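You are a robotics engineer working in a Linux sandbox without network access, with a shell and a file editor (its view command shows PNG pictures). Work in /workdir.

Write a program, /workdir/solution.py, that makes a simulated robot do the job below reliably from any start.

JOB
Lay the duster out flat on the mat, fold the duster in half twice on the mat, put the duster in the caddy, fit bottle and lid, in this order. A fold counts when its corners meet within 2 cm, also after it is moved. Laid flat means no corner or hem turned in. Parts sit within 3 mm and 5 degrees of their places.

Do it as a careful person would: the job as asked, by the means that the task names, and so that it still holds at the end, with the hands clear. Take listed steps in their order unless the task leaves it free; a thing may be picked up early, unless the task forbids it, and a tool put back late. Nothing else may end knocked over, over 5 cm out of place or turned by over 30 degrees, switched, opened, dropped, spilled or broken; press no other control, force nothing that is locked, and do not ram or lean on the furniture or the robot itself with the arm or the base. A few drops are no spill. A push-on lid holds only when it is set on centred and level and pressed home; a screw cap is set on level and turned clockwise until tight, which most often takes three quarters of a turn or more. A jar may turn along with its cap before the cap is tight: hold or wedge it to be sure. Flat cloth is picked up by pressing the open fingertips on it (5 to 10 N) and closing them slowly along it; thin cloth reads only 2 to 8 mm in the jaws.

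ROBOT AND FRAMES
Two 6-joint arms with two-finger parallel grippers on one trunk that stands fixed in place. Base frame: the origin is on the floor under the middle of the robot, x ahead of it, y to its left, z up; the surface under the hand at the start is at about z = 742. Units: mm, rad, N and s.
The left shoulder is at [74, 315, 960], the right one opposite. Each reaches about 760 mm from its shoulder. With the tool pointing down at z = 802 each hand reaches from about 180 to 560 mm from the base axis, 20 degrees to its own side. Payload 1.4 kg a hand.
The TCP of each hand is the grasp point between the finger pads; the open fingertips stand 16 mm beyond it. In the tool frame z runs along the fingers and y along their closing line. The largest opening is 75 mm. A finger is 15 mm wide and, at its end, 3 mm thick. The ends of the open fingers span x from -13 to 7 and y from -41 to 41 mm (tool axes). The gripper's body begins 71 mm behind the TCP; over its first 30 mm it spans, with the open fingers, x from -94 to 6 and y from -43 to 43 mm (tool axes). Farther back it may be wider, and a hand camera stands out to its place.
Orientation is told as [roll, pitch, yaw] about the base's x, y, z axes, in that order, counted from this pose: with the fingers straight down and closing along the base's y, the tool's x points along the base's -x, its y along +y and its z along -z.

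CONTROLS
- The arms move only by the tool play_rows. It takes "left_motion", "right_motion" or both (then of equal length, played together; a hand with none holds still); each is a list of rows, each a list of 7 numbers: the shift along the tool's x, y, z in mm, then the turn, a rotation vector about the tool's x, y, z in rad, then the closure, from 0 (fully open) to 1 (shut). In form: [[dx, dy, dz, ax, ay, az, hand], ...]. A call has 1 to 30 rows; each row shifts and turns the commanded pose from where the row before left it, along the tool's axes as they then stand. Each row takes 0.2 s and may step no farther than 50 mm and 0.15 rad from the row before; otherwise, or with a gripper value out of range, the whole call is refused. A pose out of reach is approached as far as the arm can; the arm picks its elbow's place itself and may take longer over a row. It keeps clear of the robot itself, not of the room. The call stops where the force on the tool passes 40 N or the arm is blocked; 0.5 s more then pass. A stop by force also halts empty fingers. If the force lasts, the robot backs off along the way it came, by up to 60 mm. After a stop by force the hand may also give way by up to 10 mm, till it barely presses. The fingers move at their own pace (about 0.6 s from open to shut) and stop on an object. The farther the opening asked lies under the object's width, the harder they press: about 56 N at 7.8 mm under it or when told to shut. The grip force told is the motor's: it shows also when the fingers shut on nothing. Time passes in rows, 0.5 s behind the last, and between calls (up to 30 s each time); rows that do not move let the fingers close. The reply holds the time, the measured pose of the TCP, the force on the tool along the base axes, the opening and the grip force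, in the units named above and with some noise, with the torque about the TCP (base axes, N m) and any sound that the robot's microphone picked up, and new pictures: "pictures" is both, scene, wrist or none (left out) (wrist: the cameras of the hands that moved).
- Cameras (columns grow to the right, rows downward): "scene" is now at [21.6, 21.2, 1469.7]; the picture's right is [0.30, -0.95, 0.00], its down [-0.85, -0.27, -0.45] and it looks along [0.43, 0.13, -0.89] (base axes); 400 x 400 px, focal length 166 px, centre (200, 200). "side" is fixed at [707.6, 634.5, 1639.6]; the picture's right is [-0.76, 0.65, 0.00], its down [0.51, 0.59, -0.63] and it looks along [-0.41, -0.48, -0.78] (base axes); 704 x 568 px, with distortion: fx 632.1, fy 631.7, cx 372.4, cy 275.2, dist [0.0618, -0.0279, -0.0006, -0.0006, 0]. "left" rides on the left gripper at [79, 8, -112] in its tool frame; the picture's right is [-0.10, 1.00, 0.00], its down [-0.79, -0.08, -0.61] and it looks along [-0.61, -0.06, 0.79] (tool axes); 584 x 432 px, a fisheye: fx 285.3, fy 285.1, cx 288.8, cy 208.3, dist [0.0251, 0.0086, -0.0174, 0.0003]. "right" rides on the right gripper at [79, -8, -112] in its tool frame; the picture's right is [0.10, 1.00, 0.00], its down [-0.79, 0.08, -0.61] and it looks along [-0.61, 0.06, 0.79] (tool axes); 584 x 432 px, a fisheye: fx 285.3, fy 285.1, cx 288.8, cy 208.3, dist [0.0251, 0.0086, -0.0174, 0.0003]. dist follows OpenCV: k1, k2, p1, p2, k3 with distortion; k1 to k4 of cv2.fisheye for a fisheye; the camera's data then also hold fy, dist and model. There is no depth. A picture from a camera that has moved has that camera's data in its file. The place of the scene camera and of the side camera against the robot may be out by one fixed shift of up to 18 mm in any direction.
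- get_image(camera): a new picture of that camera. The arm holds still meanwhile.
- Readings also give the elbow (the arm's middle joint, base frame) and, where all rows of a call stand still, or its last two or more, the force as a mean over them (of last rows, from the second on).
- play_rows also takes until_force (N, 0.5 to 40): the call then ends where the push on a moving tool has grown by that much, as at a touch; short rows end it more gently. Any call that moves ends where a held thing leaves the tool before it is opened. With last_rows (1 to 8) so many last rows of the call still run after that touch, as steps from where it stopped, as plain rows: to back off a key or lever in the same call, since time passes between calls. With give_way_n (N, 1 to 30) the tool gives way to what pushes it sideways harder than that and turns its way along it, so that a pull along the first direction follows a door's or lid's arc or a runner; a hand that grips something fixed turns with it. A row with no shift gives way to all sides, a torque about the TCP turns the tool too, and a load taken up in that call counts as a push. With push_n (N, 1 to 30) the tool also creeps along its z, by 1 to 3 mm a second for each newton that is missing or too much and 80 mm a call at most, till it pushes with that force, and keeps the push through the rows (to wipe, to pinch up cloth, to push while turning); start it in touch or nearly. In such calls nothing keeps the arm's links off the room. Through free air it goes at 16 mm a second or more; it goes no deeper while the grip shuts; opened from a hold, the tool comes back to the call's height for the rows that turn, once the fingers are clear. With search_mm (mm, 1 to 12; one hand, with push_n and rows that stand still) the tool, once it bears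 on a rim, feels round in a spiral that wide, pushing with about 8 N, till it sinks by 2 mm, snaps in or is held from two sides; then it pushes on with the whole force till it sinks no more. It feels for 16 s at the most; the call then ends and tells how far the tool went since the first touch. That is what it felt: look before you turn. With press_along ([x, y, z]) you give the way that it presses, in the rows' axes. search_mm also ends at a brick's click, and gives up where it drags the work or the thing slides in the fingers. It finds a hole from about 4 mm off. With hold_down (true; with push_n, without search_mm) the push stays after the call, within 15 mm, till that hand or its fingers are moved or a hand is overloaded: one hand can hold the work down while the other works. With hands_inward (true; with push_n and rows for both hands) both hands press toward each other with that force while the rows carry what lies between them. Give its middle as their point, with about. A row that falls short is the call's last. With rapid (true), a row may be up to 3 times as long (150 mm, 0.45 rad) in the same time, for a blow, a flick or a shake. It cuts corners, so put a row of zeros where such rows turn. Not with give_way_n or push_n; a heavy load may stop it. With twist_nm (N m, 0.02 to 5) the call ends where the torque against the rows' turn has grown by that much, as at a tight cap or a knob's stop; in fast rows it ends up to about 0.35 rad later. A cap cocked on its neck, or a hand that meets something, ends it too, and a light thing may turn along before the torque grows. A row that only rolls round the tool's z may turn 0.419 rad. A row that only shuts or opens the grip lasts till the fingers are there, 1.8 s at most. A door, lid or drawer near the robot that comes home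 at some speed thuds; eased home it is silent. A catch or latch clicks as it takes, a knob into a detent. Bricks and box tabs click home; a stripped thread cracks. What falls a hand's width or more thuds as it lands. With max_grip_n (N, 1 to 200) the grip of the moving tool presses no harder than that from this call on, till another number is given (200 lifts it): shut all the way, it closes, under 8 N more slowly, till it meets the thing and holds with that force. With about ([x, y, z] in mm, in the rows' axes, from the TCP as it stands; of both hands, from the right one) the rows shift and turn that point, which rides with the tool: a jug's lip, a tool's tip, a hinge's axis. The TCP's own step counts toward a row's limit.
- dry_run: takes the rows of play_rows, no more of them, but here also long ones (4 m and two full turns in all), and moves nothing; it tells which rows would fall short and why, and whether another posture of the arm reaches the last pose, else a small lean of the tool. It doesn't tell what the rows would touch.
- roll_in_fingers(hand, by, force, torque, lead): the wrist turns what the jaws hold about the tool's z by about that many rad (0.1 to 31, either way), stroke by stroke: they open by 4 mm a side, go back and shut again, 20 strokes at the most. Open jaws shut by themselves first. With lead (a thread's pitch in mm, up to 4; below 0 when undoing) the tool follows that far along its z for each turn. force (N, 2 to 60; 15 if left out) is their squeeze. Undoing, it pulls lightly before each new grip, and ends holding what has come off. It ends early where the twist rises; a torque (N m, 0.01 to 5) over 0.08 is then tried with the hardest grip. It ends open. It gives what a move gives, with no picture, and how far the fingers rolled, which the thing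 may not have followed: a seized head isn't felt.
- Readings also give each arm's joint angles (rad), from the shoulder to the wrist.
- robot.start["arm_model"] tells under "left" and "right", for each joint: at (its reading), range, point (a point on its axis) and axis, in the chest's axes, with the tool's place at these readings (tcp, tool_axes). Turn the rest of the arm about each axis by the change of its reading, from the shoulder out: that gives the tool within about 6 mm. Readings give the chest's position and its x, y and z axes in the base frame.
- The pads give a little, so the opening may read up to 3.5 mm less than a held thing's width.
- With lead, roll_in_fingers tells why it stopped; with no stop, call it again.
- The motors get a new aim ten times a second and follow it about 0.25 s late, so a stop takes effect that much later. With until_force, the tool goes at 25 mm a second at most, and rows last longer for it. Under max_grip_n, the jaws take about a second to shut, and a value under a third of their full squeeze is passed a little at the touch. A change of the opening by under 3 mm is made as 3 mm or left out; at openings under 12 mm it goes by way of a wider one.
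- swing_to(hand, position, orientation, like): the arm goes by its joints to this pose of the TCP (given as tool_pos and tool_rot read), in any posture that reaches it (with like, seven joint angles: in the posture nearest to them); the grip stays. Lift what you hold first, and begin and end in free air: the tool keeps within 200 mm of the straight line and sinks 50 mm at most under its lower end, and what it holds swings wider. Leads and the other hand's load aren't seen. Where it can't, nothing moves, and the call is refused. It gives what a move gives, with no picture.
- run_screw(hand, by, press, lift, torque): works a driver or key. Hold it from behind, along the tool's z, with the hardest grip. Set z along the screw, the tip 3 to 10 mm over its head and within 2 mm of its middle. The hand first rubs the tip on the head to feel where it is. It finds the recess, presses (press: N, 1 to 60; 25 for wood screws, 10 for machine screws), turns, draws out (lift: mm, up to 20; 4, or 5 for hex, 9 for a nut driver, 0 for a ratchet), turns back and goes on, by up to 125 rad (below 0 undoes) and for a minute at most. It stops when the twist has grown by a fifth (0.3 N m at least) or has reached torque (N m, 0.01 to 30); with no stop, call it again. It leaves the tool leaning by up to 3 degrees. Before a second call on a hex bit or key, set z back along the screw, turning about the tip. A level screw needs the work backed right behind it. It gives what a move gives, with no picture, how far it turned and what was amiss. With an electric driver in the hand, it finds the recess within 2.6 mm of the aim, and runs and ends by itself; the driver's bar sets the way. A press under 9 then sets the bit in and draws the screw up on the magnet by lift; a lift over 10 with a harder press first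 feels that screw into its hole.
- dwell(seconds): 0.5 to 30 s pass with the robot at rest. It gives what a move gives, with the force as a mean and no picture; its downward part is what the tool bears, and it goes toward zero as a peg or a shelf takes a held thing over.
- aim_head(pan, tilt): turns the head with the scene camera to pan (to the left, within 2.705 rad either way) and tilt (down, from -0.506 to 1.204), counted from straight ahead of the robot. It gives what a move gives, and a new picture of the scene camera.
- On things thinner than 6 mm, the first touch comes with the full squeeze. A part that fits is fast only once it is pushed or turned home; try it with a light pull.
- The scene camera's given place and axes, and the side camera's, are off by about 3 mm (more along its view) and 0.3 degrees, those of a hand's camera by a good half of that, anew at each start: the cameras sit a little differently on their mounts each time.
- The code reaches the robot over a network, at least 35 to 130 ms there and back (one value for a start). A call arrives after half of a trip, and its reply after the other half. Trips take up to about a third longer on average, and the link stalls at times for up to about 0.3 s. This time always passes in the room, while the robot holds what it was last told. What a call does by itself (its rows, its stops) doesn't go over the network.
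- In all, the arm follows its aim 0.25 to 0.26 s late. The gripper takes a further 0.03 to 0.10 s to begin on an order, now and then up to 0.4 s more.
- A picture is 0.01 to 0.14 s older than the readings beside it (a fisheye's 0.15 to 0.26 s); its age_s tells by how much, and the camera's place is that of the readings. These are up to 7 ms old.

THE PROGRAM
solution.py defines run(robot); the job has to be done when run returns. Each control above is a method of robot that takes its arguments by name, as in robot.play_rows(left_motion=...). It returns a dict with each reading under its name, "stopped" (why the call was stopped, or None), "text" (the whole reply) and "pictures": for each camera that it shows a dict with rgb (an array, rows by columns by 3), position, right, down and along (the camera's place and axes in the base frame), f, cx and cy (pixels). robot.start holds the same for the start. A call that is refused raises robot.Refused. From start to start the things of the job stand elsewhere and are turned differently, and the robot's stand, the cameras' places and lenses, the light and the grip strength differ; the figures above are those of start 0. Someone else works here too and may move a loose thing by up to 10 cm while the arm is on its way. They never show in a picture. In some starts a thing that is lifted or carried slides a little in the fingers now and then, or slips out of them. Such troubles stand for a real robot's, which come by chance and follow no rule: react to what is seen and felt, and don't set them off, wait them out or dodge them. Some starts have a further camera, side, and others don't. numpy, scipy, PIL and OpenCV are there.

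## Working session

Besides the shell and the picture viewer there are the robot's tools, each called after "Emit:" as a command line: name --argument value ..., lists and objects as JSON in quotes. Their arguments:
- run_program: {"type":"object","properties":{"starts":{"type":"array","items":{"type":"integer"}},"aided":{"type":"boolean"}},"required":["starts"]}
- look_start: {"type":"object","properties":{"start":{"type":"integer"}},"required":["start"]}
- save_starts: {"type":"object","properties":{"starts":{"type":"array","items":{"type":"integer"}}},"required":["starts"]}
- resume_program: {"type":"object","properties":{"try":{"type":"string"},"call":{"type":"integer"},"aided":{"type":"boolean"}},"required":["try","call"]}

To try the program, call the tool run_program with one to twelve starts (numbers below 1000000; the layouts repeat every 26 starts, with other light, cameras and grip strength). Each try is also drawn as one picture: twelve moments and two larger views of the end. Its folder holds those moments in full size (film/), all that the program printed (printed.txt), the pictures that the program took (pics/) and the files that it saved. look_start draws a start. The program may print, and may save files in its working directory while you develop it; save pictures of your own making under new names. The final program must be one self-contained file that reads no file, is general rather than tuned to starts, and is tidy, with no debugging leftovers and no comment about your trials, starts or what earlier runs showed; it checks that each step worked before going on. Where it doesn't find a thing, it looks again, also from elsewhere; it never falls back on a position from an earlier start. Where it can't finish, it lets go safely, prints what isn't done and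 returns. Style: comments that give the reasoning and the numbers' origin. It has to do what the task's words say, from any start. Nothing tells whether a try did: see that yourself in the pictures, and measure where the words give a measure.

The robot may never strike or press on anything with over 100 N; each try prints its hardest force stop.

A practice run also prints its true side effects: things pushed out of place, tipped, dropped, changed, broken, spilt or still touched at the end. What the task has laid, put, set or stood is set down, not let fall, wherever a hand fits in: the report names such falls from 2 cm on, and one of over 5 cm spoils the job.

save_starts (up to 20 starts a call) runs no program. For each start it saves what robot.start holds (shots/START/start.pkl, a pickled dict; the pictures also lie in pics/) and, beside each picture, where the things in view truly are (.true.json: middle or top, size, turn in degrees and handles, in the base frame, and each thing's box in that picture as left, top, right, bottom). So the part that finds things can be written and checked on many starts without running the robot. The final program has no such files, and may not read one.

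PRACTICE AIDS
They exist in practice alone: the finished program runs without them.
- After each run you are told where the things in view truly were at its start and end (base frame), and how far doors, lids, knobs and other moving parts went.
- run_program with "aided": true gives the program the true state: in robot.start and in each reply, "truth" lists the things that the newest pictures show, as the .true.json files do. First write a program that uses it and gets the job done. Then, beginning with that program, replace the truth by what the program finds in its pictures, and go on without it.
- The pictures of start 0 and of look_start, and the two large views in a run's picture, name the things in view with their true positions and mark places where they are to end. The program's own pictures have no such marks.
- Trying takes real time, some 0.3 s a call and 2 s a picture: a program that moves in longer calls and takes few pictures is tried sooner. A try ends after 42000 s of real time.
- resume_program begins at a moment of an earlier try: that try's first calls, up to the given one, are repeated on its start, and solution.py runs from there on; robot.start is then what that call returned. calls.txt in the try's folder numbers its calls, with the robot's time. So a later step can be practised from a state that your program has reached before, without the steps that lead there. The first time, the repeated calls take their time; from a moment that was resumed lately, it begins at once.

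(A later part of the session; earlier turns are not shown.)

```bash
cd /workdir; wc -l src/*.py; cat build.sh; cat src/p09_folding.py
```

```text
   119 src/dev.py
   279 src/p01_geometry.py
   187 src/p02_camera.py
   472 src/p03_arm.py
   125 src/p04_looking.py
   205 src/p05_parts_sight.py
   166 src/p06_cloth_sight.py
   289 src/p07_pinching.py
   356 src/p08_opening.py
   396 src/p09_folding.py
   416 src/p10_parts_work.py
    38 src/p11_main.py
  3048 total
#!/bin/bash
cd /workdir
cat src/p[0-9]*.py | grep -v '#DEV$' > lib.py
if [ "$1" = dev ]; then cat src/p[0-9]*.py src/dev.py $2 > solution.py; else cp lib.py solution.py; fi
python3 -c "import ast;ast.parse(open('solution.py').read());ast.parse(open('lib.py').read())"


# ----------------------------------------------------------------------------
# Folding the duster and putting it away
#
# The first fold is draped: the duster is pinched on its middle line and lifted,
# so that its halves hang against each other, and is then laid down trailing.
# The strip that this gives would hang in flutes, so its end is laid over instead.
# ----------------------------------------------------------------------------

FOLD_BITE = 44.0
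HANG = DUSTER / 2 - FOLD_BITE / 2       # what hangs below the jaws
SLANTS = [1.1, 1.27, 1.4]


class Drape(TwoHands):
    """The way in which both hands lift the duster by a fold and lay it down around `centre`.

    They turn it by about `slant`, so that the strip points away from the robot: only so can both get
    at its far end. It is drawn toward the side of the hand at that end, which then keeps its hold."""

    def __init__(self, rig, stances, centre, slant):
        super().__init__(stances)
        self.rig, self.centre, self.slant, self.far = rig, centre, slant, "left" if slant < 0 else "right"
        self.twist, self.way, across = wrap(slant + np.pi / 2 - self.line), -along(slant), along(slant + np.pi / 2)
        self.end = centre + (HANG - DUSTER / 4) * self.way
        self.strip = Square(centre, heading(self.way), (DUSTER / 4 - 2, DUSTER / 2))
        # The run is as long as the room allows; what it has beyond HANG drags the hems straight.
        for self.run in range(240, 150, -10):
            self.start = self.end - self.run * self.way
            hems = self.start + np.outer((1, -1), across) * (self.width / 2 + 20)
            if rig.floor.outside(hems).max() < 20 and hems[:, 0].min() > 235:
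                break

    def held(self, middle, height, share=1.0, swing=0.0):
        return {hand: Stance(s.tips, s.yaw, self.stances[hand].pitch, self.stances[hand].roll).swung(-swing * self.way).eased(hand)
                for hand, s in self.over(middle, height, share * self.twist, self.width + 2).items()}

    def lifting(self):
        return [(self.held(self.middle, height, 0), 16) for height in (90, HANG + 40)]

    def laying(self):
        return [(self.held(self.middle + share * (self.start - self.middle), HANG + 30, share), 24) for share in (0.33, 0.67, 1)] + \
            [(self.held(self.start + 70 * self.way, HANG - 20), 20), (self.held(self.end - 35 * self.way, 26, 1, 0.3), 20),
             (self.held(self.end, 13, 1, 0.3), 12)]

    def cost(self):
        """Of turning the hands against the cloth, leaning them, coming near things, and a short run."""
        cost = (240 - self.run) / 100
        for stances in (self.held(self.start, HANG + 30), self.held(self.end + 30 * self.way, 13)):
            leans = [stance.lean(hand) for hand, stance in stances.items()]
            if None in leans or min(body_gap(hand, inverse(hand, *s.leant(hand, lean))[0])
                                    for (hand, s), lean in zip(stances.items(), leans)) < 0:
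                return np.inf
            cost += sum(leans) + max(-self.rig.stance_gap(stances), 0) / 10
            cost += sum(abs(wrap(s.yaw - self.stances[hand].yaw - self.twist)) for hand, s in stances.items())
        return cost

    def perform(self):
        rig = self.rig
        say('drape', self.centre, 'twist', self.twist, 'way', self.way * 100, 'run', self.run, 'width', self.width, 'cost', float(self.cost())) #DEV
        rig.line(*self.lifting(), still=2)
        dev_look(rig, [], 'draped') #DEV
        if len(holding(rig)) < 2:
            raise Failed("the duster slipped out of the jaws")
        rig.line(*self.laying(), still=1)
        rig.settle(SIDE, tries=1)
        dev_look(rig, SIDE, 'laid') #DEV
        self.release(OTHER[self.far])

    def release(self, hand):
        """The ridge that was in the jaws still stands; the rear finger tips it over forward."""
        rig = self.rig
        rig.grip({hand: 26}, still=1)
        rig.line((rig.shifted([hand], at(42 * self.way, 0)), 10), (rig.shifted([hand], at(44 * self.way, 45)), 20))
        rig.arms[hand].grip = None


def folded(duster, way, folds):
    """The rectangle of a duster with so many neat folds, its first axis toward the last one; else None.

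    The layers can't be told apart from above, but where two corners miss each other, the outline
    is longer by half as much, or no rectangle."""
    box = duster.rectangle(way)
    stray = box.outside(duster.border)
    excess = 2 * box.half - ((143, 293), (143, 143))[folds - 1]
    dev_fold(DEV['rig'], duster, box, stray) #DEV
    return box if excess.min() > -12 and excess.max() < 20 and np.abs(stray).max() < 20 else None


def strain(rig, stances):
    """How awkward {hand: stance} is: leans and turned-back yaws in rad, and more where room is short."""
    cost, angles = 0.0, {}
    for hand, stance in stances.items():
        eased = stance.eased(hand)
        lean = eased.lean(hand)
        if lean is None:
            return np.inf
        angles[hand] = inverse(hand, *eased.leant(hand, lean))[0]
        room = rig.room_gap(hand, angles[hand])
        cost += lean + abs(wrap(eased.yaw - stance.yaw)) + max(14 - room, 0) / 25 + max(-room, 0) / 3
    return cost + max(-rig.arms_gap(angles), 0) / 4


def easiest(rig, options):
    """Of options (cost, {hand: stance}, ...), the one of least cost and strain, as (both together, its index)."""
    best = np.inf, 0
    for index in np.argsort([option[0] for option in options]):
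        cost, *steps = options[index]
        if cost >= best[0]:
            break
        for stances in steps:
            cost += strain(rig, stances) / len(steps) if cost < best[0] else 0
        best = min(best, (cost, index))
    return best


def standing_corner(view, guess, hem, down):
    """Where a picture shows the corner of an upright piece of cloth near this guess; None if it doesn't.

    Its edges run about along `hem` and `down` from it. The depth is taken from their plane."""
    uv = view.project([guess, guess + 10 * hem, guess + 10 * down])
    out, radius = -unit(unit(uv[1] - uv[0]) + unit(uv[2] - uv[0])), view.focal[0] * 42 / norm(guess - view.p)
    pixels = np.vstack([np.argwhere(part)[:, ::-1] for part in blobs(view.yellow(), 300)] + [uv[:1] - radius * out])
    pixels = pixels[np.linalg.norm(pixels - uv[0], axis=1) < radius + 1]
    tip = pixels[np.argmax(pixels @ out)] + out
    ray, normal = view.rot @ view.rays(tip)[0], np.cross(hem, down)
    return view.p + ray * ((guess - view.p) @ normal) / (ray @ normal) if norm(tip - uv[0]) < radius - 3 else None


class Doubling:
    """The way in which the strip's far end is laid over onto its near end.

    A new pinch would take only the top layer. But the `first` hand still holds the closed edge, from
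    which both layers hang alike, and lifts it over the diagonal. That stands both hems on edge,
    and the `second` hand takes them by their faces beside the open corner."""

    ASTRIDE, SLIDING = 56.0, 14.0   # the second hand's openings
    HOLD = 22.0, 19.0               # its hold: from the corner, and over the hems
    BEYOND = -8.0                   # the outer layer has the longer way round the fold, and ends 9 mm behind the inner
    ARC = [(-0.35, 0.68), (0.05, 0.85), (0.45, 0.68), (0.78, 0.36), (1, 0)]     # a little inside the taut circle

    def __init__(self, rig, strip):
        self.rig, self.first = rig, "left" if strip.axes[0][1] > 0 else "right"
        self.second, (self.width, self.length) = OTHER[self.first], 2 * strip.half
        self.across, self.way = strip.axes[0], -np.sign(strip.axes[1][0]) * strip.axes[1]
        self.origin = strip.centre - (self.length * self.way + self.width * self.across) / 2
        self.corner, self.end = self.place(4, 4, 14), self.place(self.length, 0, 0)
        self.diagonal = unit(self.way + self.across)
        # Just so high that the hems are taut and upright. Any higher, and the inner one falls away from the outer.
        self.lifted = Stance(self.place(75, self.width - 73, 98), heading(-self.diagonal), 0.6)
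        cost, stance = self.astride(self.corner)
        hem = self.hem_from(self.corner)[0]
        self.hold = self.HOLD
        # The hems slope when they are gripped. Unless that hand then brings them level, the open edge sags in a flute.
        leans = [lean for lean in product((0.6, 0.75, 0.9), (0, 0.15, 0.3), (0.7, 0.55, 0.4, 0.25, 0.1)) if sum(lean[:2]) > 0.7]
        more, index = easiest(rig, [(np.abs(np.subtract(lean, (0.6, stance.pointing() @ hem, 0.7))) @ (0.3, 2, 0.6),
                                     self.carried(lean, 1, 0), self.carried(lean, *self.ARC[2])) for lean in leans])
        self.lean, self.cost = leans[index], cost + more

    def place(self, onward, across, height):
        """Counted from the far end's open corner."""
        return at(self.origin + onward * self.way + across * self.across, MAT_Z + height)

    def for_second(self, options):
        cost, index = easiest(self.rig, [(cost, {self.first: self.lifted, self.second: stance}) for cost, stance in options])
        return cost, options[index][1]

    def watching(self):
        """The second hand looks at the face of the lifted end."""
        return self.for_second([(back / 200 + height / 100 - pitch, Stance(self.place(back, -back, height), heading(self.across - self.way), pitch))
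                                for back, height, pitch in product((35, 55, 75), (65, 90), (0.55, 0.4, 0.25))])[1]

    def hem_from(self, corner):
        """The ways along the standing hems, and from them down into the cloth."""
        hem, diagonal = unit(self.lifted.tips - corner), at(self.diagonal, 0)
        return hem, unit(diagonal - hem * (hem @ diagonal))

    def astride(self, corner):
        """The second hand about the hems, as (cost, stance): so far up them that its lower finger clears the strip."""
        (hem, down), options, back = self.hem_from(corner), [], np.sign(cross2(self.way, self.across))
        for off, pitch in product((0, 0.2, 0.4), (0.85, 0.7, 0.55, 0.4)):
            stance = Stance(corner + 38 * hem + 18 * down, heading(self.diagonal) + back * off, pitch, back * 0.15).eased(self.second)
            rot = stance.leant(self.second, stance.lean(self.second) or 0)[1]
            askew = np.arccos(min(abs(rot[:, 1] @ np.cross(hem, down)), 1))
            stance = stance_of(stance.tips - rot @ (-3, 0, TIP), rot)
            lacking = max(MAT_Z + 11 + abs(rot[2, 1]) * self.ASTRIDE / 2 - stance.tips[2], 0)
            options.append((2.5 * askew + 1.5 * abs(rot[:, 2] @ hem - 0.1), stance.moved(lacking * hem / hem[2])))
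        return self.for_second(options)

    def carried(self, lean, onward, up):
        """Both hands at a point of the arc, which is told in radii from the new fold.

        The roll in the first hand's jaws ends up pointing the other way, so that hand makes half a turn, as far as it can."""
        stances = {}
        for hand, (across, held), inward in zip((self.first, self.second), ((self.width - 17, 15), self.hold),
                                                (-lean[0] * self.across, lean[1] * self.across)):
            radius = self.length / 2 - held
            tips = self.end[:2] + (onward * radius + max(onward, 0) * self.BEYOND - self.length / 2) * self.way + across * self.across
            yaw = wrap(heading(inward if hand == self.first else self.across) - bearing(hand, tips)) - (hand == self.first) * SIDE[hand] * onward * np.pi / 2
            stance = Stance(at(tips, MAT_Z + 18 + up * (radius - 12)), bearing(hand, tips) + np.clip(yaw, -1.85, 1.85))
            stances[hand] = stance.swung(inward - (hand == self.second) * lean[2] * max(onward, 0) * self.way)
        return stances

    def take_hems(self):
        """The second hand finds the standing corner, and shuts on the hems beside it."""
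        rig, arm = self.rig, self.rig.arms[self.second]
        rig.line(({self.second: self.watching()}, 25), still=3)
        corner = standing_corner(rig.look(self.second), self.corner, *self.hem_from(self.corner))
        dev_at(self, 'lifted', [], corner) #DEV
        if corner is None:
            return False
        (hem, down), (cost, stance) = self.hem_from(corner), self.astride(corner)
        if cost > 5:
            return False
        arm.grip, above = Grip(None, stance, self.ASTRIDE, np.zeros(2), cost), {self.second: stance.moved(-58 * down)}
        rig.line((above, 22), still=1)
        rig.line(({self.second: stance.moved(-24 * down)}, 14), ({self.second: stance}, 10), still=1)
        rig.settle([self.second], tries=2)
        dev_at(self, 'astride', [self.second], 'err', (arm.tips() - stance.tips).round().tolist(), 'cost', float(cost), 'level', float(arm.pose()[1][:, 2] @ hem), 'askew', float(np.arccos(abs(arm.pose()[1][:, 1] @ np.cross(hem, down)))), 'roll', float(arm.pose()[1][2, 1])) #DEV
        # With the jaws nearly shut it can slide down to the corner, whose tips then cannot splay.
        rig.rub({self.second: np.zeros(3)}, {self.second: self.SLIDING}, 0, 5)
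        rig.line(({self.second: stance.moved(corner + np.dot(self.HOLD, (hem, down)) - stance.tips)}, 6), still=1)
        rig.settle([self.second], tries=2)
        self.hold = (arm.tips() - corner) @ hem, (arm.tips() - corner) @ down
        dev_at(self, 'slid', [self.second], np.array(self.hold)) #DEV
        rig.grip({self.second: 0}, still=2)
        dev_at(self, 'shut', []) #DEV
        if self.second in holding(rig) and arm.width < 6:   # more than that is a wad
            return True
        rig.grip({self.second: self.ASTRIDE / 2})
        rig.line((above, 14))
        rig.grip({self.second: self.ASTRIDE})
        arm.grip = None
        return False

    def perform(self):
        rig = self.rig
        say('doubling', self.first, 'cost', float(self.cost), 'lean', self.lean, 'origin', self.origin, 'way', self.way * 100) #DEV
        rig.arms[self.second].closure = 1 - self.ASTRIDE / OPENING
        rig.swing({self.second: self.watching()})
        dev_at(self, 'before', []) #DEV
        low = rig.arms[self.first].stance
        half_way = {self.first: Stance(self.place(45, self.width - 48, 60), heading(-self.across - 2 * self.way), 0.45)}
        rig.line((half_way, 14), ({self.first: self.lifted}, 14), still=1)
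        rig.settle([self.first], tries=2)
        if not any(self.first in holding(rig) and self.take_hems() for _ in range(2)):
            rig.line(({self.second: self.watching()}, 25))
            rig.line((half_way, 14), ({self.first: low}, 12))
            let_go(rig, [self.first], 10)
            raise Failed("the hand got no hold on both hems")
        legs = [(self.carried(self.lean, *point), 15) for point in self.ARC]
        rig.line(*legs[:2], still=3)
        if len(holding(rig)) < 2:
            raise Failed("the duster slipped out of the jaws")
        # The pinch has shifted the strip a little, so its near corner is looked for anew.
        corners = [c.tip for c in Sighting(rig.look(self.second), self.end, 80).corners
                   if c.out @ unit(self.way - self.across) > 0.75 and norm(c.tip - self.end) < 45]
        self.end = min(corners, key=lambda tip: norm(tip - self.end), default=self.end)
        dev_at(self, 'top', [], len(corners), self.end) #DEV
        rig.line(*[(self.carried(self.lean, *point), step) for point, step in zip(self.ARC[2:], (15, 12, 8))], still=1)
        rig.settle(SIDE, tries=2)
        dev_at(self, 'laid', [self.second]) #DEV
        # What stood in the jaws springs forward and flat as they make way.
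        rig.grip(dict.fromkeys(SIDE, 26), still=1)
        rig.line((rig.shifted(SIDE, at(28 * self.way, 8)), 8), (rig.shifted(SIDE, at(24 * self.way, 90)), 25))
        for arm in rig.arms.values():
            arm.grip = None


def plan_folds(rig, box):
    """Grips on the middles of the side hems, and the drape from there that leaves the second fold easy."""
    choices, plans, tried, best = [], [], set(), (np.inf, None, None)
    for hand, side in SIDE.items():
        spot = Spot(box.place((0, side * box.half[1])), side * box.axes[1])
        grips = grips_at(rig, hand, spot, -15 * spot.out, box.axes[0], FOLD_BITE)
        choices.append({grip.stance.yaw > 0: grip for grip in grips[::-1]}.values())   # the best that faces each way
    for slant in rig.floor.yaw + np.array(SLANTS):
        extent = DUSTER / 2 * np.abs(left_of(along(slant))) + DUSTER / 4 * np.abs(along(slant))
        for centre in {tuple(rig.floor.nearest(wish, extent - 5).round()) for wish in product((415, 430, 445), (-110, -50, 0, 50, 110))}:
            for left, right in product(*choices):
                drape = Drape(rig, {"left": left.stance, "right": right.stance}, np.array(centre), slant)
                if np.cos(drape.stances[drape.far].yaw + drape.twist) > 0:  # else that hand could not turn on
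                    plans.append((left.cost + right.cost + drape.cost(), {"left": left, "right": right}, drape))
    for cost, grips, drape in sorted(plans, key=lambda plan: plan[0]):
        layout = *drape.centre, drape.slant
        if cost + 2 < best[0] and layout not in tried:    # no second fold comes cheaper than that
            tried.add(layout)
            best = min(best, (cost + Doubling(rig, drape.strip).cost, grips, drape), key=lambda b: b[0])
    if best[1] is None:
        raise Failed("the duster's hems are out of reach")
    say('plan', float(best[0]), [(h, g.stance.tips, round(g.stance.yaw, 2), round(g.stance.pitch, 1)) for h, g in best[1].items()]) #DEV
    return best[1:]


def fold_twice(rig, duster):
    """Both hands fold the flat duster; gives the packet as it should now lie."""
    grips, plan = plan_folds(rig, duster.rectangle(rig.floor.axes[0]))
    if len(pinch(rig, grips)) < 2:
        raise Failed("the hands got no hold on the duster's hems")
    drape = Drape(rig, {hand: arm.stance for hand, arm in rig.arms.items()}, plan.centre, plan.slant)
    drape.perform()
    views = look_at(rig, [OTHER[drape.far]], spread_over(drape.strip, MAT_Z), 320) + [rig.look(drape.far)]
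    duster = Duster(views, drape.centre)
    duster.border = duster.border[np.linalg.norm(duster.border - rig.arms[drape.far].tips()[:2], axis=1) > 55]
    strip = folded(duster, drape.way, 1)
    save_state(rig, '1_%d' % DEV['calls']) #DEV
    if strip is None or drape.far not in holding(rig):
        drape.release(drape.far)
        raise Failed("the first fold is not neat")
    doubling = Doubling(rig, strip)
    doubling.perform()
    return Square(doubling.place(0.75 * doubling.length, doubling.width / 2, 0), heading(-doubling.way), DUSTER / 4)


def put_away(rig, packet):
    """Takes the folded duster by its closed edge, and trails it over the caddy's rim.

    Held there, its layers can neither slide nor swing on each other. Hanging free
    it would droop and lose its shape, so its tail stays down all the way."""
    park(rig, ["left"])
    locate_caddy(rig)
    hand, caddy, out, way = "right", rig.caddy, -packet.axes[1], -rig.caddy.axes[1]
    dev_pk(rig, 'before', [], out) #DEV
    # One finger stands on the mat and is drawn to the other, so that every layer rises between them.
    spot, bite = Spot(packet.place((0, -packet.half[1])), out, raised=True), 72
    bite = DEV['V'].get('bite', bite) #DEV
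    grips = grips_at(rig, hand, spot, (9 - bite / 2) * out, -out, bite, drawn=True, layers=4)
    if not grips or not pinch(rig, {hand: grips[0]}, lift=14):
        raise Failed("the hand got no hold on the folded duster")
    dev_pk(rig, 'held', [hand], out) #DEV
    stance, entry = rig.arms[hand].stance, caddy.centre - (RIM_HALF + 10) * way
    start, share = stance.tips[:2], np.linspace(0, 1, 13)[1:, None]
    pull = 0.25 * norm(entry - start)
    curve = (1 - share)**2 * (start + share * (2 * start + 3 * pull * out)) + share**2 * ((3 - 2 * share) * entry - 3 * (1 - share) * pull * way)
    tail, legs = start - 70 * out, []
    for place in [*curve, *np.linspace(entry, caddy.centre + 22 * way, 10)[1:]]:
        ahead = unit(place - tail)
        tail, past = place - 70 * ahead, (place - caddy.centre) @ way + RIM_HALF
        z = np.interp(past, (-75, -18, 35, 75, 102, 118), (760, 822, 822, 800, 770, 754))
        legs.append(({hand: Stance(at(place, z), wrist_yaw(hand, place, stance.yaw + wrap(heading(ahead) - heading(out))))}, 12))
    rig.line(*legs[:12], still=1); dev_pk(rig, 'entry', [hand], way); rig.line(*legs[12:16], still=1); dev_pk(rig, 'rim', [], way); legs = legs[16:] #DEV
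    rig.line(*legs, still=1)
    dev_pk(rig, 'inside', [hand], way) #DEV
    if hand not in holding(rig):
        raise Failed("the duster slipped out of the jaws")
    rig.rub({hand: at(8 * way, 2)}, {hand: 28}, 0, 3)
    rise(rig, [hand])
    return way


def lies_in_caddy(rig, way):
    """Still folded, and wholly below and within the rim, so that the lid will fit."""
    view = look_at(rig, ["right"], spread_over(rig.caddy, 770), 330)[0]
    duster = Duster([view], rig.caddy.centre, 200)
    at_rim = view.on_plane(view.project(np.c_[duster.border, np.full(len(duster.border), CLOTH_Z)]), RIM_Z)
    say('in caddy', float(rig.caddy.outside(at_rim).max())) #DEV
    dev_pk(rig, 'after', [], way) #DEV
    return folded(duster, way, 2) is not None and rig.caddy.outside(at_rim).max() < 2


def stow_duster(rig):
    """Opens, folds and stows the duster. Each step starts from a new look, and a fold that is not neat is undone."""
    opener, work = Opener(rig), work_square(rig)
    packet, strayed = None, False
    packet = DEV.pop('resume', None) #DEV
    for _ in range(70):
        try:
            expected, packet = packet, None
            square = Square(expected.centre, expected.yaw, 100) if expected else Square(work.centre, work.yaw, work.half + 30)
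            duster = None if strayed else survey(rig, SIDE, square, 320 if expected else 420)
            if duster is None or rig.mat.outside(duster.centre) > 0:
                strayed = False
                fetch(rig)
                continue
            packet = expected and folded(duster, expected.axes[0], 2)
            if not packet: dev_round(rig, duster) #DEV
            if expected and not packet and DEV.get('once'): raise TimeUp() #DEV
            if packet or opener.is_done(duster): save_state(rig, '%d_%d' % (2 * bool(packet), DEV['calls'])) #DEV
            if packet:
                way = put_away(rig, packet)
                if lies_in_caddy(rig, way):
                    return
                if DEV.get('once'): raise TimeUp() #DEV
                packet, strayed = None, True
            elif opener.is_done(duster):
                opener = Opener(rig)
                packet = fold_twice(rig, duster)
            else:
                opener.step(duster)
        except Failed as failure:
            print("while handling the duster:", failure)
            say('FAILED', failure) #DEV
            if DEV.get('once'): raise TimeUp() #DEV
            retreat(rig)
    raise Failed("the duster is not folded and in the caddy")
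```

```bash
cd /workdir; cat e21.py; cat x1.py; cat e19all.py
```

```text
def resumed(robot, path, span):
    rig = load_state(path, robot); rig.take(robot.start); DEV['rig'] = rig; DEV['t'] = robot.start['t']; DEV['limit'] = DEV['t']+span
    DEV['side'] = not os.getcwd().startswith('/tmp/mock'); return rig
def fresh(rig, label='side'):
    """A picture that shows the duster, for its truth."""
    if not side_view(rig, label + '_side'): keep(View(rig.robot.get_image(camera='scene')['pictures']['scene']), label + '_scene')
def layers(rig, label, u, *more, picture=True):
    """u: toward the closed edge. Prints each corner as (away from the roll, away from the closed edge, z), from c1's first place."""
    if picture: fresh(rig, label)
    c = own(rig)
    if label == 'before':
        DEV['zero'] = c[DEV['stack'][0]].copy()
    c = c[DEV['stack']]; ax = np.array([-left_of(u), -u])
    d = c - c[0]
    say('LY', label, 'c1', at((c[0] - DEV['zero'])[:2] @ ax.T, c[0][2] - MAT_Z).round().astype(int).tolist(), 'rel', np.c_[d[:, :2] @ ax.T, c[:, 2] - MAT_Z].round().astype(int).tolist()[1:], 'max', gaps(rig).max(), 'open', truth('duster')['lies_open'], 'top', truth('duster')['top_z'], *more)
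def close_looks(rig, hand, corner, out, label):
    for wish, distance in ((-UP, 200), (unit(at(-out, -1.0)), 220)):
        pts = np.array([corner + at(d, 0) for d in ((0, 0), (25, 0), (-25, 0), (0, 25), (0, -25))]) - at(15 * out, 0)
        try: look_at(rig, [hand], pts, distance, wish=wish); say('CLOSE', label, len(DEV['views']) - 1)
        except Failed as f: say('no close look', f)
def nudge(rig, hands, place, shift, sweep, force=5, friction=0.3):
    plan = plan_strokes(rig, hands, [Stroke(place, [shift], sweep)])
    say('NUDGE', place, 'by', shift, plan and list(plan))
    if plan: make_strokes(rig, plan, force, friction, exact=True)
    return plan
def backstop(rig, packet, inward, rights, force=6):
    out = -packet.axes[1]; place = at(packet.place((0, inward - packet.half[1])), MAT_Z + 12)
    options = [(abs(lean - 0.6) + 0.2 * abs(off), *({'left': s, 'right': r} for r in rights))
               for lean in (0.45, 0.6, 0.75, 0.9) for off in (0, 0.5, -0.5, 1.0)
               for s in [Stance(place, packet.yaw + off).swung(lean * out)]]
    cost, index = easiest(rig, options); s = options[index][1]['left']
    say('backstop', float(cost), s.tips, s.yaw, s.pitch, s.roll)
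    rig.arms['left'].closure = 1.0
    rig.swing({'left': s.moved(60 * UP), 'right': rights[0].moved(at(10 * out, 70))})
    rig.line(({'left': s.moved(14 * UP)}, 20), still=1); rig.settle(['left'], tries=1); rig.line(({'left': s}, 10)); rig.press(['left'], force)
    say('  left', rig.arms['left'].tips() - s.tips, rig.arms['left'].force)
def scoop(rig, packet, roll=0.95, width=46, depth=26, force=3, stop=75, clear=14):
    hand, arm, out = 'right', rig.arms['right'], -packet.axes[1]
    edge, side = packet.place((0, -packet.half[1])), at(-np.cos(roll) * out, np.sin(roll))
    def stance(inward, w, up=0): return Stance(at(edge - inward * out, MAT_Z + 3 * np.sin(roll) + up) + w / 2 * side, packet.yaw, 0, roll)
    def lower(): p, rot = arm.pose(); t = p + rot @ (-3, -arm.width / 2, TIP); return np.r_[(t[:2] - edge) @ np.array([packet.axes[0], -out]).T, t[2] - MAT_Z], 'tilt', (turn_vector(rot @ arm.goal[1].T) * 57).round(1), 'F', arm.force, 'w', arm.width
    arm.closure = 1 - width / OPENING; arm.grip = Grip(None, stance(0, width), width, np.zeros(2), 0)
    backstop(rig, packet, stop, [stance(-clear, width), stance(depth, width), stance(depth, 8)])
    rig.line(({hand: stance(-clear, width, 12)}, 20), still=1); rig.settle([hand], tries=2); rig.line(({hand: stance(-clear, width)}, 6))
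    def go(points, push):
        rows = []
        for inward, w, closure in points:
            arm.stance = stance(inward, w); rows.append((arm.pushing(arm.stance.pose(hand), force * at(-push * out, -1), (-3, -w / 2, TIP)), closure))
        rig.play({hand: rows}, still=1)
    go([(-clear, width, arm.closure)] * 2, 0); say('down', *lower()); dev_look(rig, [hand], 'down')
    go([(x, width, arm.closure) for x in np.linspace(-clear, 8, 5)[1:]], 0.8); say('half', *lower()); dev_look(rig, [hand], 'half')
    go([(x, width, arm.closure) for x in np.linspace(8, depth, 5)[1:]], 0.8); say('in', *lower()); dev_look(rig, [hand, 'left'], 'in'); layers(rig, 'in', out)
    go([(depth, w, 1 - w / OPENING) for w in np.linspace(width, 16, 4)[1:]] + [(depth, 8, 1.0)] * 2, 0); say('shut', *lower())
    rise(rig, ['left'])
    rig.line((rig.shifted([hand], at(6 * out, 22)), 8), still=1)
    dev_look(rig, [hand, 'left'], 'held'); layers(rig, 'held', out, 'w', arm.width)
def plough(rig, packet, step=12, force=5, push=0.7, bite=72, stop=100):
    hand, arm, out = 'right', rig.arms['right'], -packet.axes[1]
    edge = packet.place((0, -packet.half[1])); inner = bite - 9
    def stance(w, up=0):
        roll = np.arcsin(step / max(w, 10 + 1.5 * step))
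        return Stance(at(edge - (inner - w / 2 * np.cos(roll)) * out, MAT_Z + w / 2 * np.sin(roll) + up), packet.yaw, 0, roll)
    def lower(): p, rot = arm.pose(); t = np.array([p + rot @ (-3, s * arm.width / 2, TIP) for s in (-1, 1)]); return np.c_[(t[:, :2] - edge) @ -out, t[:, 2] - MAT_Z].round(1).tolist(), 'F', arm.force, 'w', arm.width
    arm.closure = 1 - bite / OPENING; arm.grip = Grip(None, stance(bite), bite, np.zeros(2), 0)
    backstop(rig, packet, stop, [stance(bite), stance(8)])
    rig.line(({hand: stance(bite, 12)}, 20), still=1); rig.settle([hand], tries=2); rig.line(({hand: stance(bite)}, 6))
    def go(points, push):
        rows = []
        for i, (w, closure) in enumerate(points):
            arm.stance = stance(w); rows.append((arm.pushing(arm.stance.pose(hand), force * at(-push * out, -1), (-3, -w / 2, TIP)) + (0, 0, 0, 0, 0, 0.002 * (i % 2)), closure))
        rig.play({hand: rows}, still=1)
    go([(bite, arm.closure)] * 2, 0); say('down', *lower()); dev_look(rig, [hand], 'down')
    go([(w, 1 - w / OPENING) for w in np.linspace(bite, 42, 5)[1:]], push); say('half', *lower()); dev_look(rig, [hand], 'half')
    go([(w, 1 - w / OPENING) for w in np.linspace(42, 16, 4)[1:]] + [(8, 1.0)] * 2, push); say('shut', *lower()); dev_look(rig, [hand], 'in'); layers(rig, 'in', out)
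    rise(rig, ['left'])
    rig.line((rig.shifted([hand], at(20 * out, 16)), 8), still=1)
    dev_look(rig, [hand, 'left'], 'held'); layers(rig, 'held', out, 'w', arm.width)
def carry_in(rig, out, last, rolls):
    hand, caddy, way = 'right', rig.caddy, -rig.caddy.axes[1]
    stance, entry = rig.arms[hand].stance, caddy.centre - (RIM_HALF + 10) * way
    start, share = stance.tips[:2], np.linspace(0, 1, 13)[1:, None]
    pull = 0.25 * norm(entry - start)
    curve = (1 - share)**2 * (start + share * (2 * start + 3 * pull * out)) + share**2 * ((3 - 2 * share) * entry - 3 * (1 - share) * pull * way)
    tail, legs = start - 70 * out, []
    for place in [*curve, *np.linspace(entry, caddy.centre + last * way, 10)[1:]]:
        ahead = unit(place - tail)
        tail, past = place - 70 * ahead, (place - caddy.centre) @ way + RIM_HALF
        z = np.interp(past, (-130, -30, 35, last + 53, last + 80, last + RIM_HALF), (765, 818, 818, 798, 772, 757))
        roll = np.interp(past, (35, last + 80), rolls)
        legs.append(({hand: Stance(at(place, z), wrist_yaw(hand, place, stance.yaw + wrap(heading(ahead) - heading(out))), 0, roll)}, 12))
    rig.line(*legs[:12], still=1); layers(rig, 'entry', way)
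    rig.line(*legs[12:16], still=1); layers(rig, 'rim', way)
    rig.line(*legs[16:], still=1); layers(rig, 'inside', way, 'w', rig.arms[hand].width)
    rig.rub({hand: at(6 * way, 2)}, {hand: 24}, 0, 3)
    rig.line((rig.shifted([hand], at(6 * way, 14)), 8), (rig.shifted([hand], at(0 * way, 110)), 30)); rig.arms[hand].grip = None
    dev_look(rig, [hand], 'free'); layers(rig, 'free', way, 'corner', caddy.local(own(rig).mean(0)))
    return way
def fence(rig, force=5):
    hand, caddy, arm = 'right', rig.caddy, rig.arms['right']
    corner = unit(caddy.axes[1] - caddy.axes[0]); way = -caddy.axes[1]
    room = rig.room.pop('caddy')
    try:
        top = own(rig)[DEV['stack'][3]]; start = at(top[:2] - 22 * np.sqrt(2) * corner, FLOOR_Z + 11)
        start[:2] = caddy.nearest(start, 26); end = caddy.place(np.array([-1, 1]) * (RIM_HALF - 1.5 - 24))
        s = Stance(start, wrist_yaw(hand, start, heading(-corner))).swung(0.15 * corner)
        say('FENCE', caddy.local(start), caddy.local(end), caddy.local(own(rig)[DEV['stack']]).round().tolist())
        arm.closure = 1.0; rig.line(({hand: s.raised_to(850)}, 30), ({hand: s.moved(14 * UP)}, 20), still=1); rig.settle([hand], tries=1); rig.line(({hand: s}, 10)); rig.press([hand], force)
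        for half in (0.5, 1):
            rig.slide([{hand: (end - arm.tips()[:2]) * half}], force, 0.3, True); rig.press([hand], force); layers(rig, 'fence%.1f' % half, way, caddy.local(own(rig)[DEV['stack']]).round().tolist())
        rise(rig, [hand]); dev_look(rig, [hand], 'fenced'); layers(rig, 'fenced', way, caddy.local(own(rig)[DEV['stack']]).round().tolist())
    finally: rig.room['caddy'] = room
def run(robot):
    robot = Spy(robot)
    try:
        rig = resumed(robot, '/workdir/runs/047_start70/state_2_153.pkl', 130)
        packet = Square((370.5, -26.3), -0.40, (75.5, 74.7)); out = -packet.axes[1]; DEV['stack'] = [0, 3, 1, 2]
        layers(rig, 'before', out)
        corner = unit(packet.axes[1] - packet.axes[0])
        c = own(rig)[DEV['stack']]
        nudge(rig, ['left'], at(c[3][:2] - 20 * corner, MAT_Z + 10), -14 * packet.axes[0], 15 * corner)
        layers(rig, 'nudged', out)
        close_looks(rig, 'left', at(packet.place(packet.half * (-1, 1)), 748), corner, 'packet')
        park(rig, ['left']); locate_caddy(rig)
        layers(rig, 'located', out)
        packet = Duster(look_at(rig, ['right'], spread_over(packet, MAT_Z), 300), packet.centre).rectangle(packet.axes[0]); out = -packet.axes[1]; say(packet.centre, packet.yaw, packet.half)
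        plough(rig, packet)
        park(rig, ['left'])
        carry_in(rig, out, 24, (0.0, 0.0))
        fence(rig)
    except TimeUp: say('TIME UP')
    except Failed as f: say('FAILED', f)
def put_away_roll(rig, packet):
    """Takes the folded duster by the roll of its last fold, and trails it round and over the caddy's rim.

    Hanging free it would droop and lose its shape, so its tail stays down all the way."""
    park(rig, ["left"])
    locate_caddy(rig)
    dev_packet(rig, packet, 'before', []) #DEV
    hand, caddy, out = "right", rig.caddy, packet.axes[0]
    way = min([*caddy.axes, *-caddy.axes], key=lambda axis: axis[1])
    twist = wrap(heading(way) - heading(out))
    # One finger stands on the mat before the roll and is drawn to the other, so that it gathers every layer.
    spot = Spot(packet.place((packet.half[0], 0)), out, raised=True)
    grip = min(grips_at(rig, hand, spot, -26 * out, -out, 70, drawn=True, layers=4), default=None,
               key=lambda g: g.cost + 2 * max(abs(wrap(g.stance.yaw + twist)) - 1.6, 0))
    if grip is None or not pinch(rig, {hand: grip}, lift=16):
        raise Failed("the hand got no hold on the folded duster")
    dev_packet(rig, packet, 'held', [hand]) #DEV
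    # Pulled sideways by its edge, a square turns about a point 120 mm behind that; cloth lags by a seventh.
    stance = rig.arms[hand].stance
    pivot = stance.tips[:2] - 120 * out
    ahead = np.clip(cross2(caddy.centre - pivot, way) / cross2(out, way), 0, 140) if abs(twist) > 0.3 else 0
    path = [(pivot + min(1.5 * share, 1) * ahead * out + 120 * along(heading(out) + 1.17 * share**1.5 * twist), share**1.5 * twist)
            for share in np.linspace(0.1, 1, 10)]
    turned = (path[-1][0] - caddy.centre) @ way + RIM_HALF
    aside = path[-1][0] - caddy.centre - (turned - RIM_HALF) * way
    path += [(caddy.centre + (past - RIM_HALF) * way + aside * ramp(past, 40, min(turned, 0)), twist)
             for past in np.linspace(turned, 128, 14)[1:]]
    legs = []
    for place, turn_so_far in path:
        past = (place - caddy.centre) @ way + RIM_HALF
        foremost = past + DUSTER / 4 * abs(np.sin(twist - turn_so_far))
        z = min(np.interp(foremost, (-130, -40), (772, 832)), np.interp(past, (35, 80, 105, 128), (832, 786, 766, 758)))
        legs.append(({hand: Stance(at(place, z), wrist_yaw(hand, place, stance.yaw + turn_so_far))}, 14))
    if DEV.get('stages'): #DEV
        for part in (legs[:5], legs[5:10], legs[10:13], legs[13:15], legs[15:17], legs[17:19], legs[19:21]): rig.line(*part); dev_packet(rig, packet, 'carried', [hand]) #DEV
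        legs = legs[21:] #DEV
    rig.line(*legs, still=1)
    dev_packet(rig, packet, 'inside', [hand]) #DEV
    if hand not in holding(rig):
        raise Failed("the duster slipped out of the jaws")
    rig.rub({hand: at(0 * way, 3)}, {hand: 26}, 0, 3)
    rise(rig, [hand])
    return way


_run, _put, _in, _fold0 = run, put_away, lies_in_caddy, folded
VARS = [dict(bite=72), dict(bite=62), dict(roll=1), dict(bite=72), dict(bite=62), dict(bite=54)]
def put_away(rig, packet):
    n = DEV['n'] = DEV.get('n', -1) + 1
    V = DEV['V'] = VARS[(DEV['var'] + 2 * n) % len(VARS)]; say('VARIANT', V)
    if V.get('roll'): dev_pk(rig, 'before', [], -packet.axes[1])
    return (put_away_roll if V.get('roll') else _put)(rig, packet)
def lies_in_caddy(rig, way):
    seen = _in(rig, way); good = gaps(rig).max() < 24; say('VERDICT seen', seen, 'true', gaps(rig).max())
    return good
def folded(duster, way, folds):
    box = _fold0(duster, way, folds)
    if box is None and folds == 2 and gaps(DEV['rig']).max() < 40: say('ACCEPTED by truth'); return duster.rectangle(way)
    return box
def run(robot):
    DEV['limit'] = 950
    try: _run(Spy(robot))
    except TimeUp: say('TIME UP')
```

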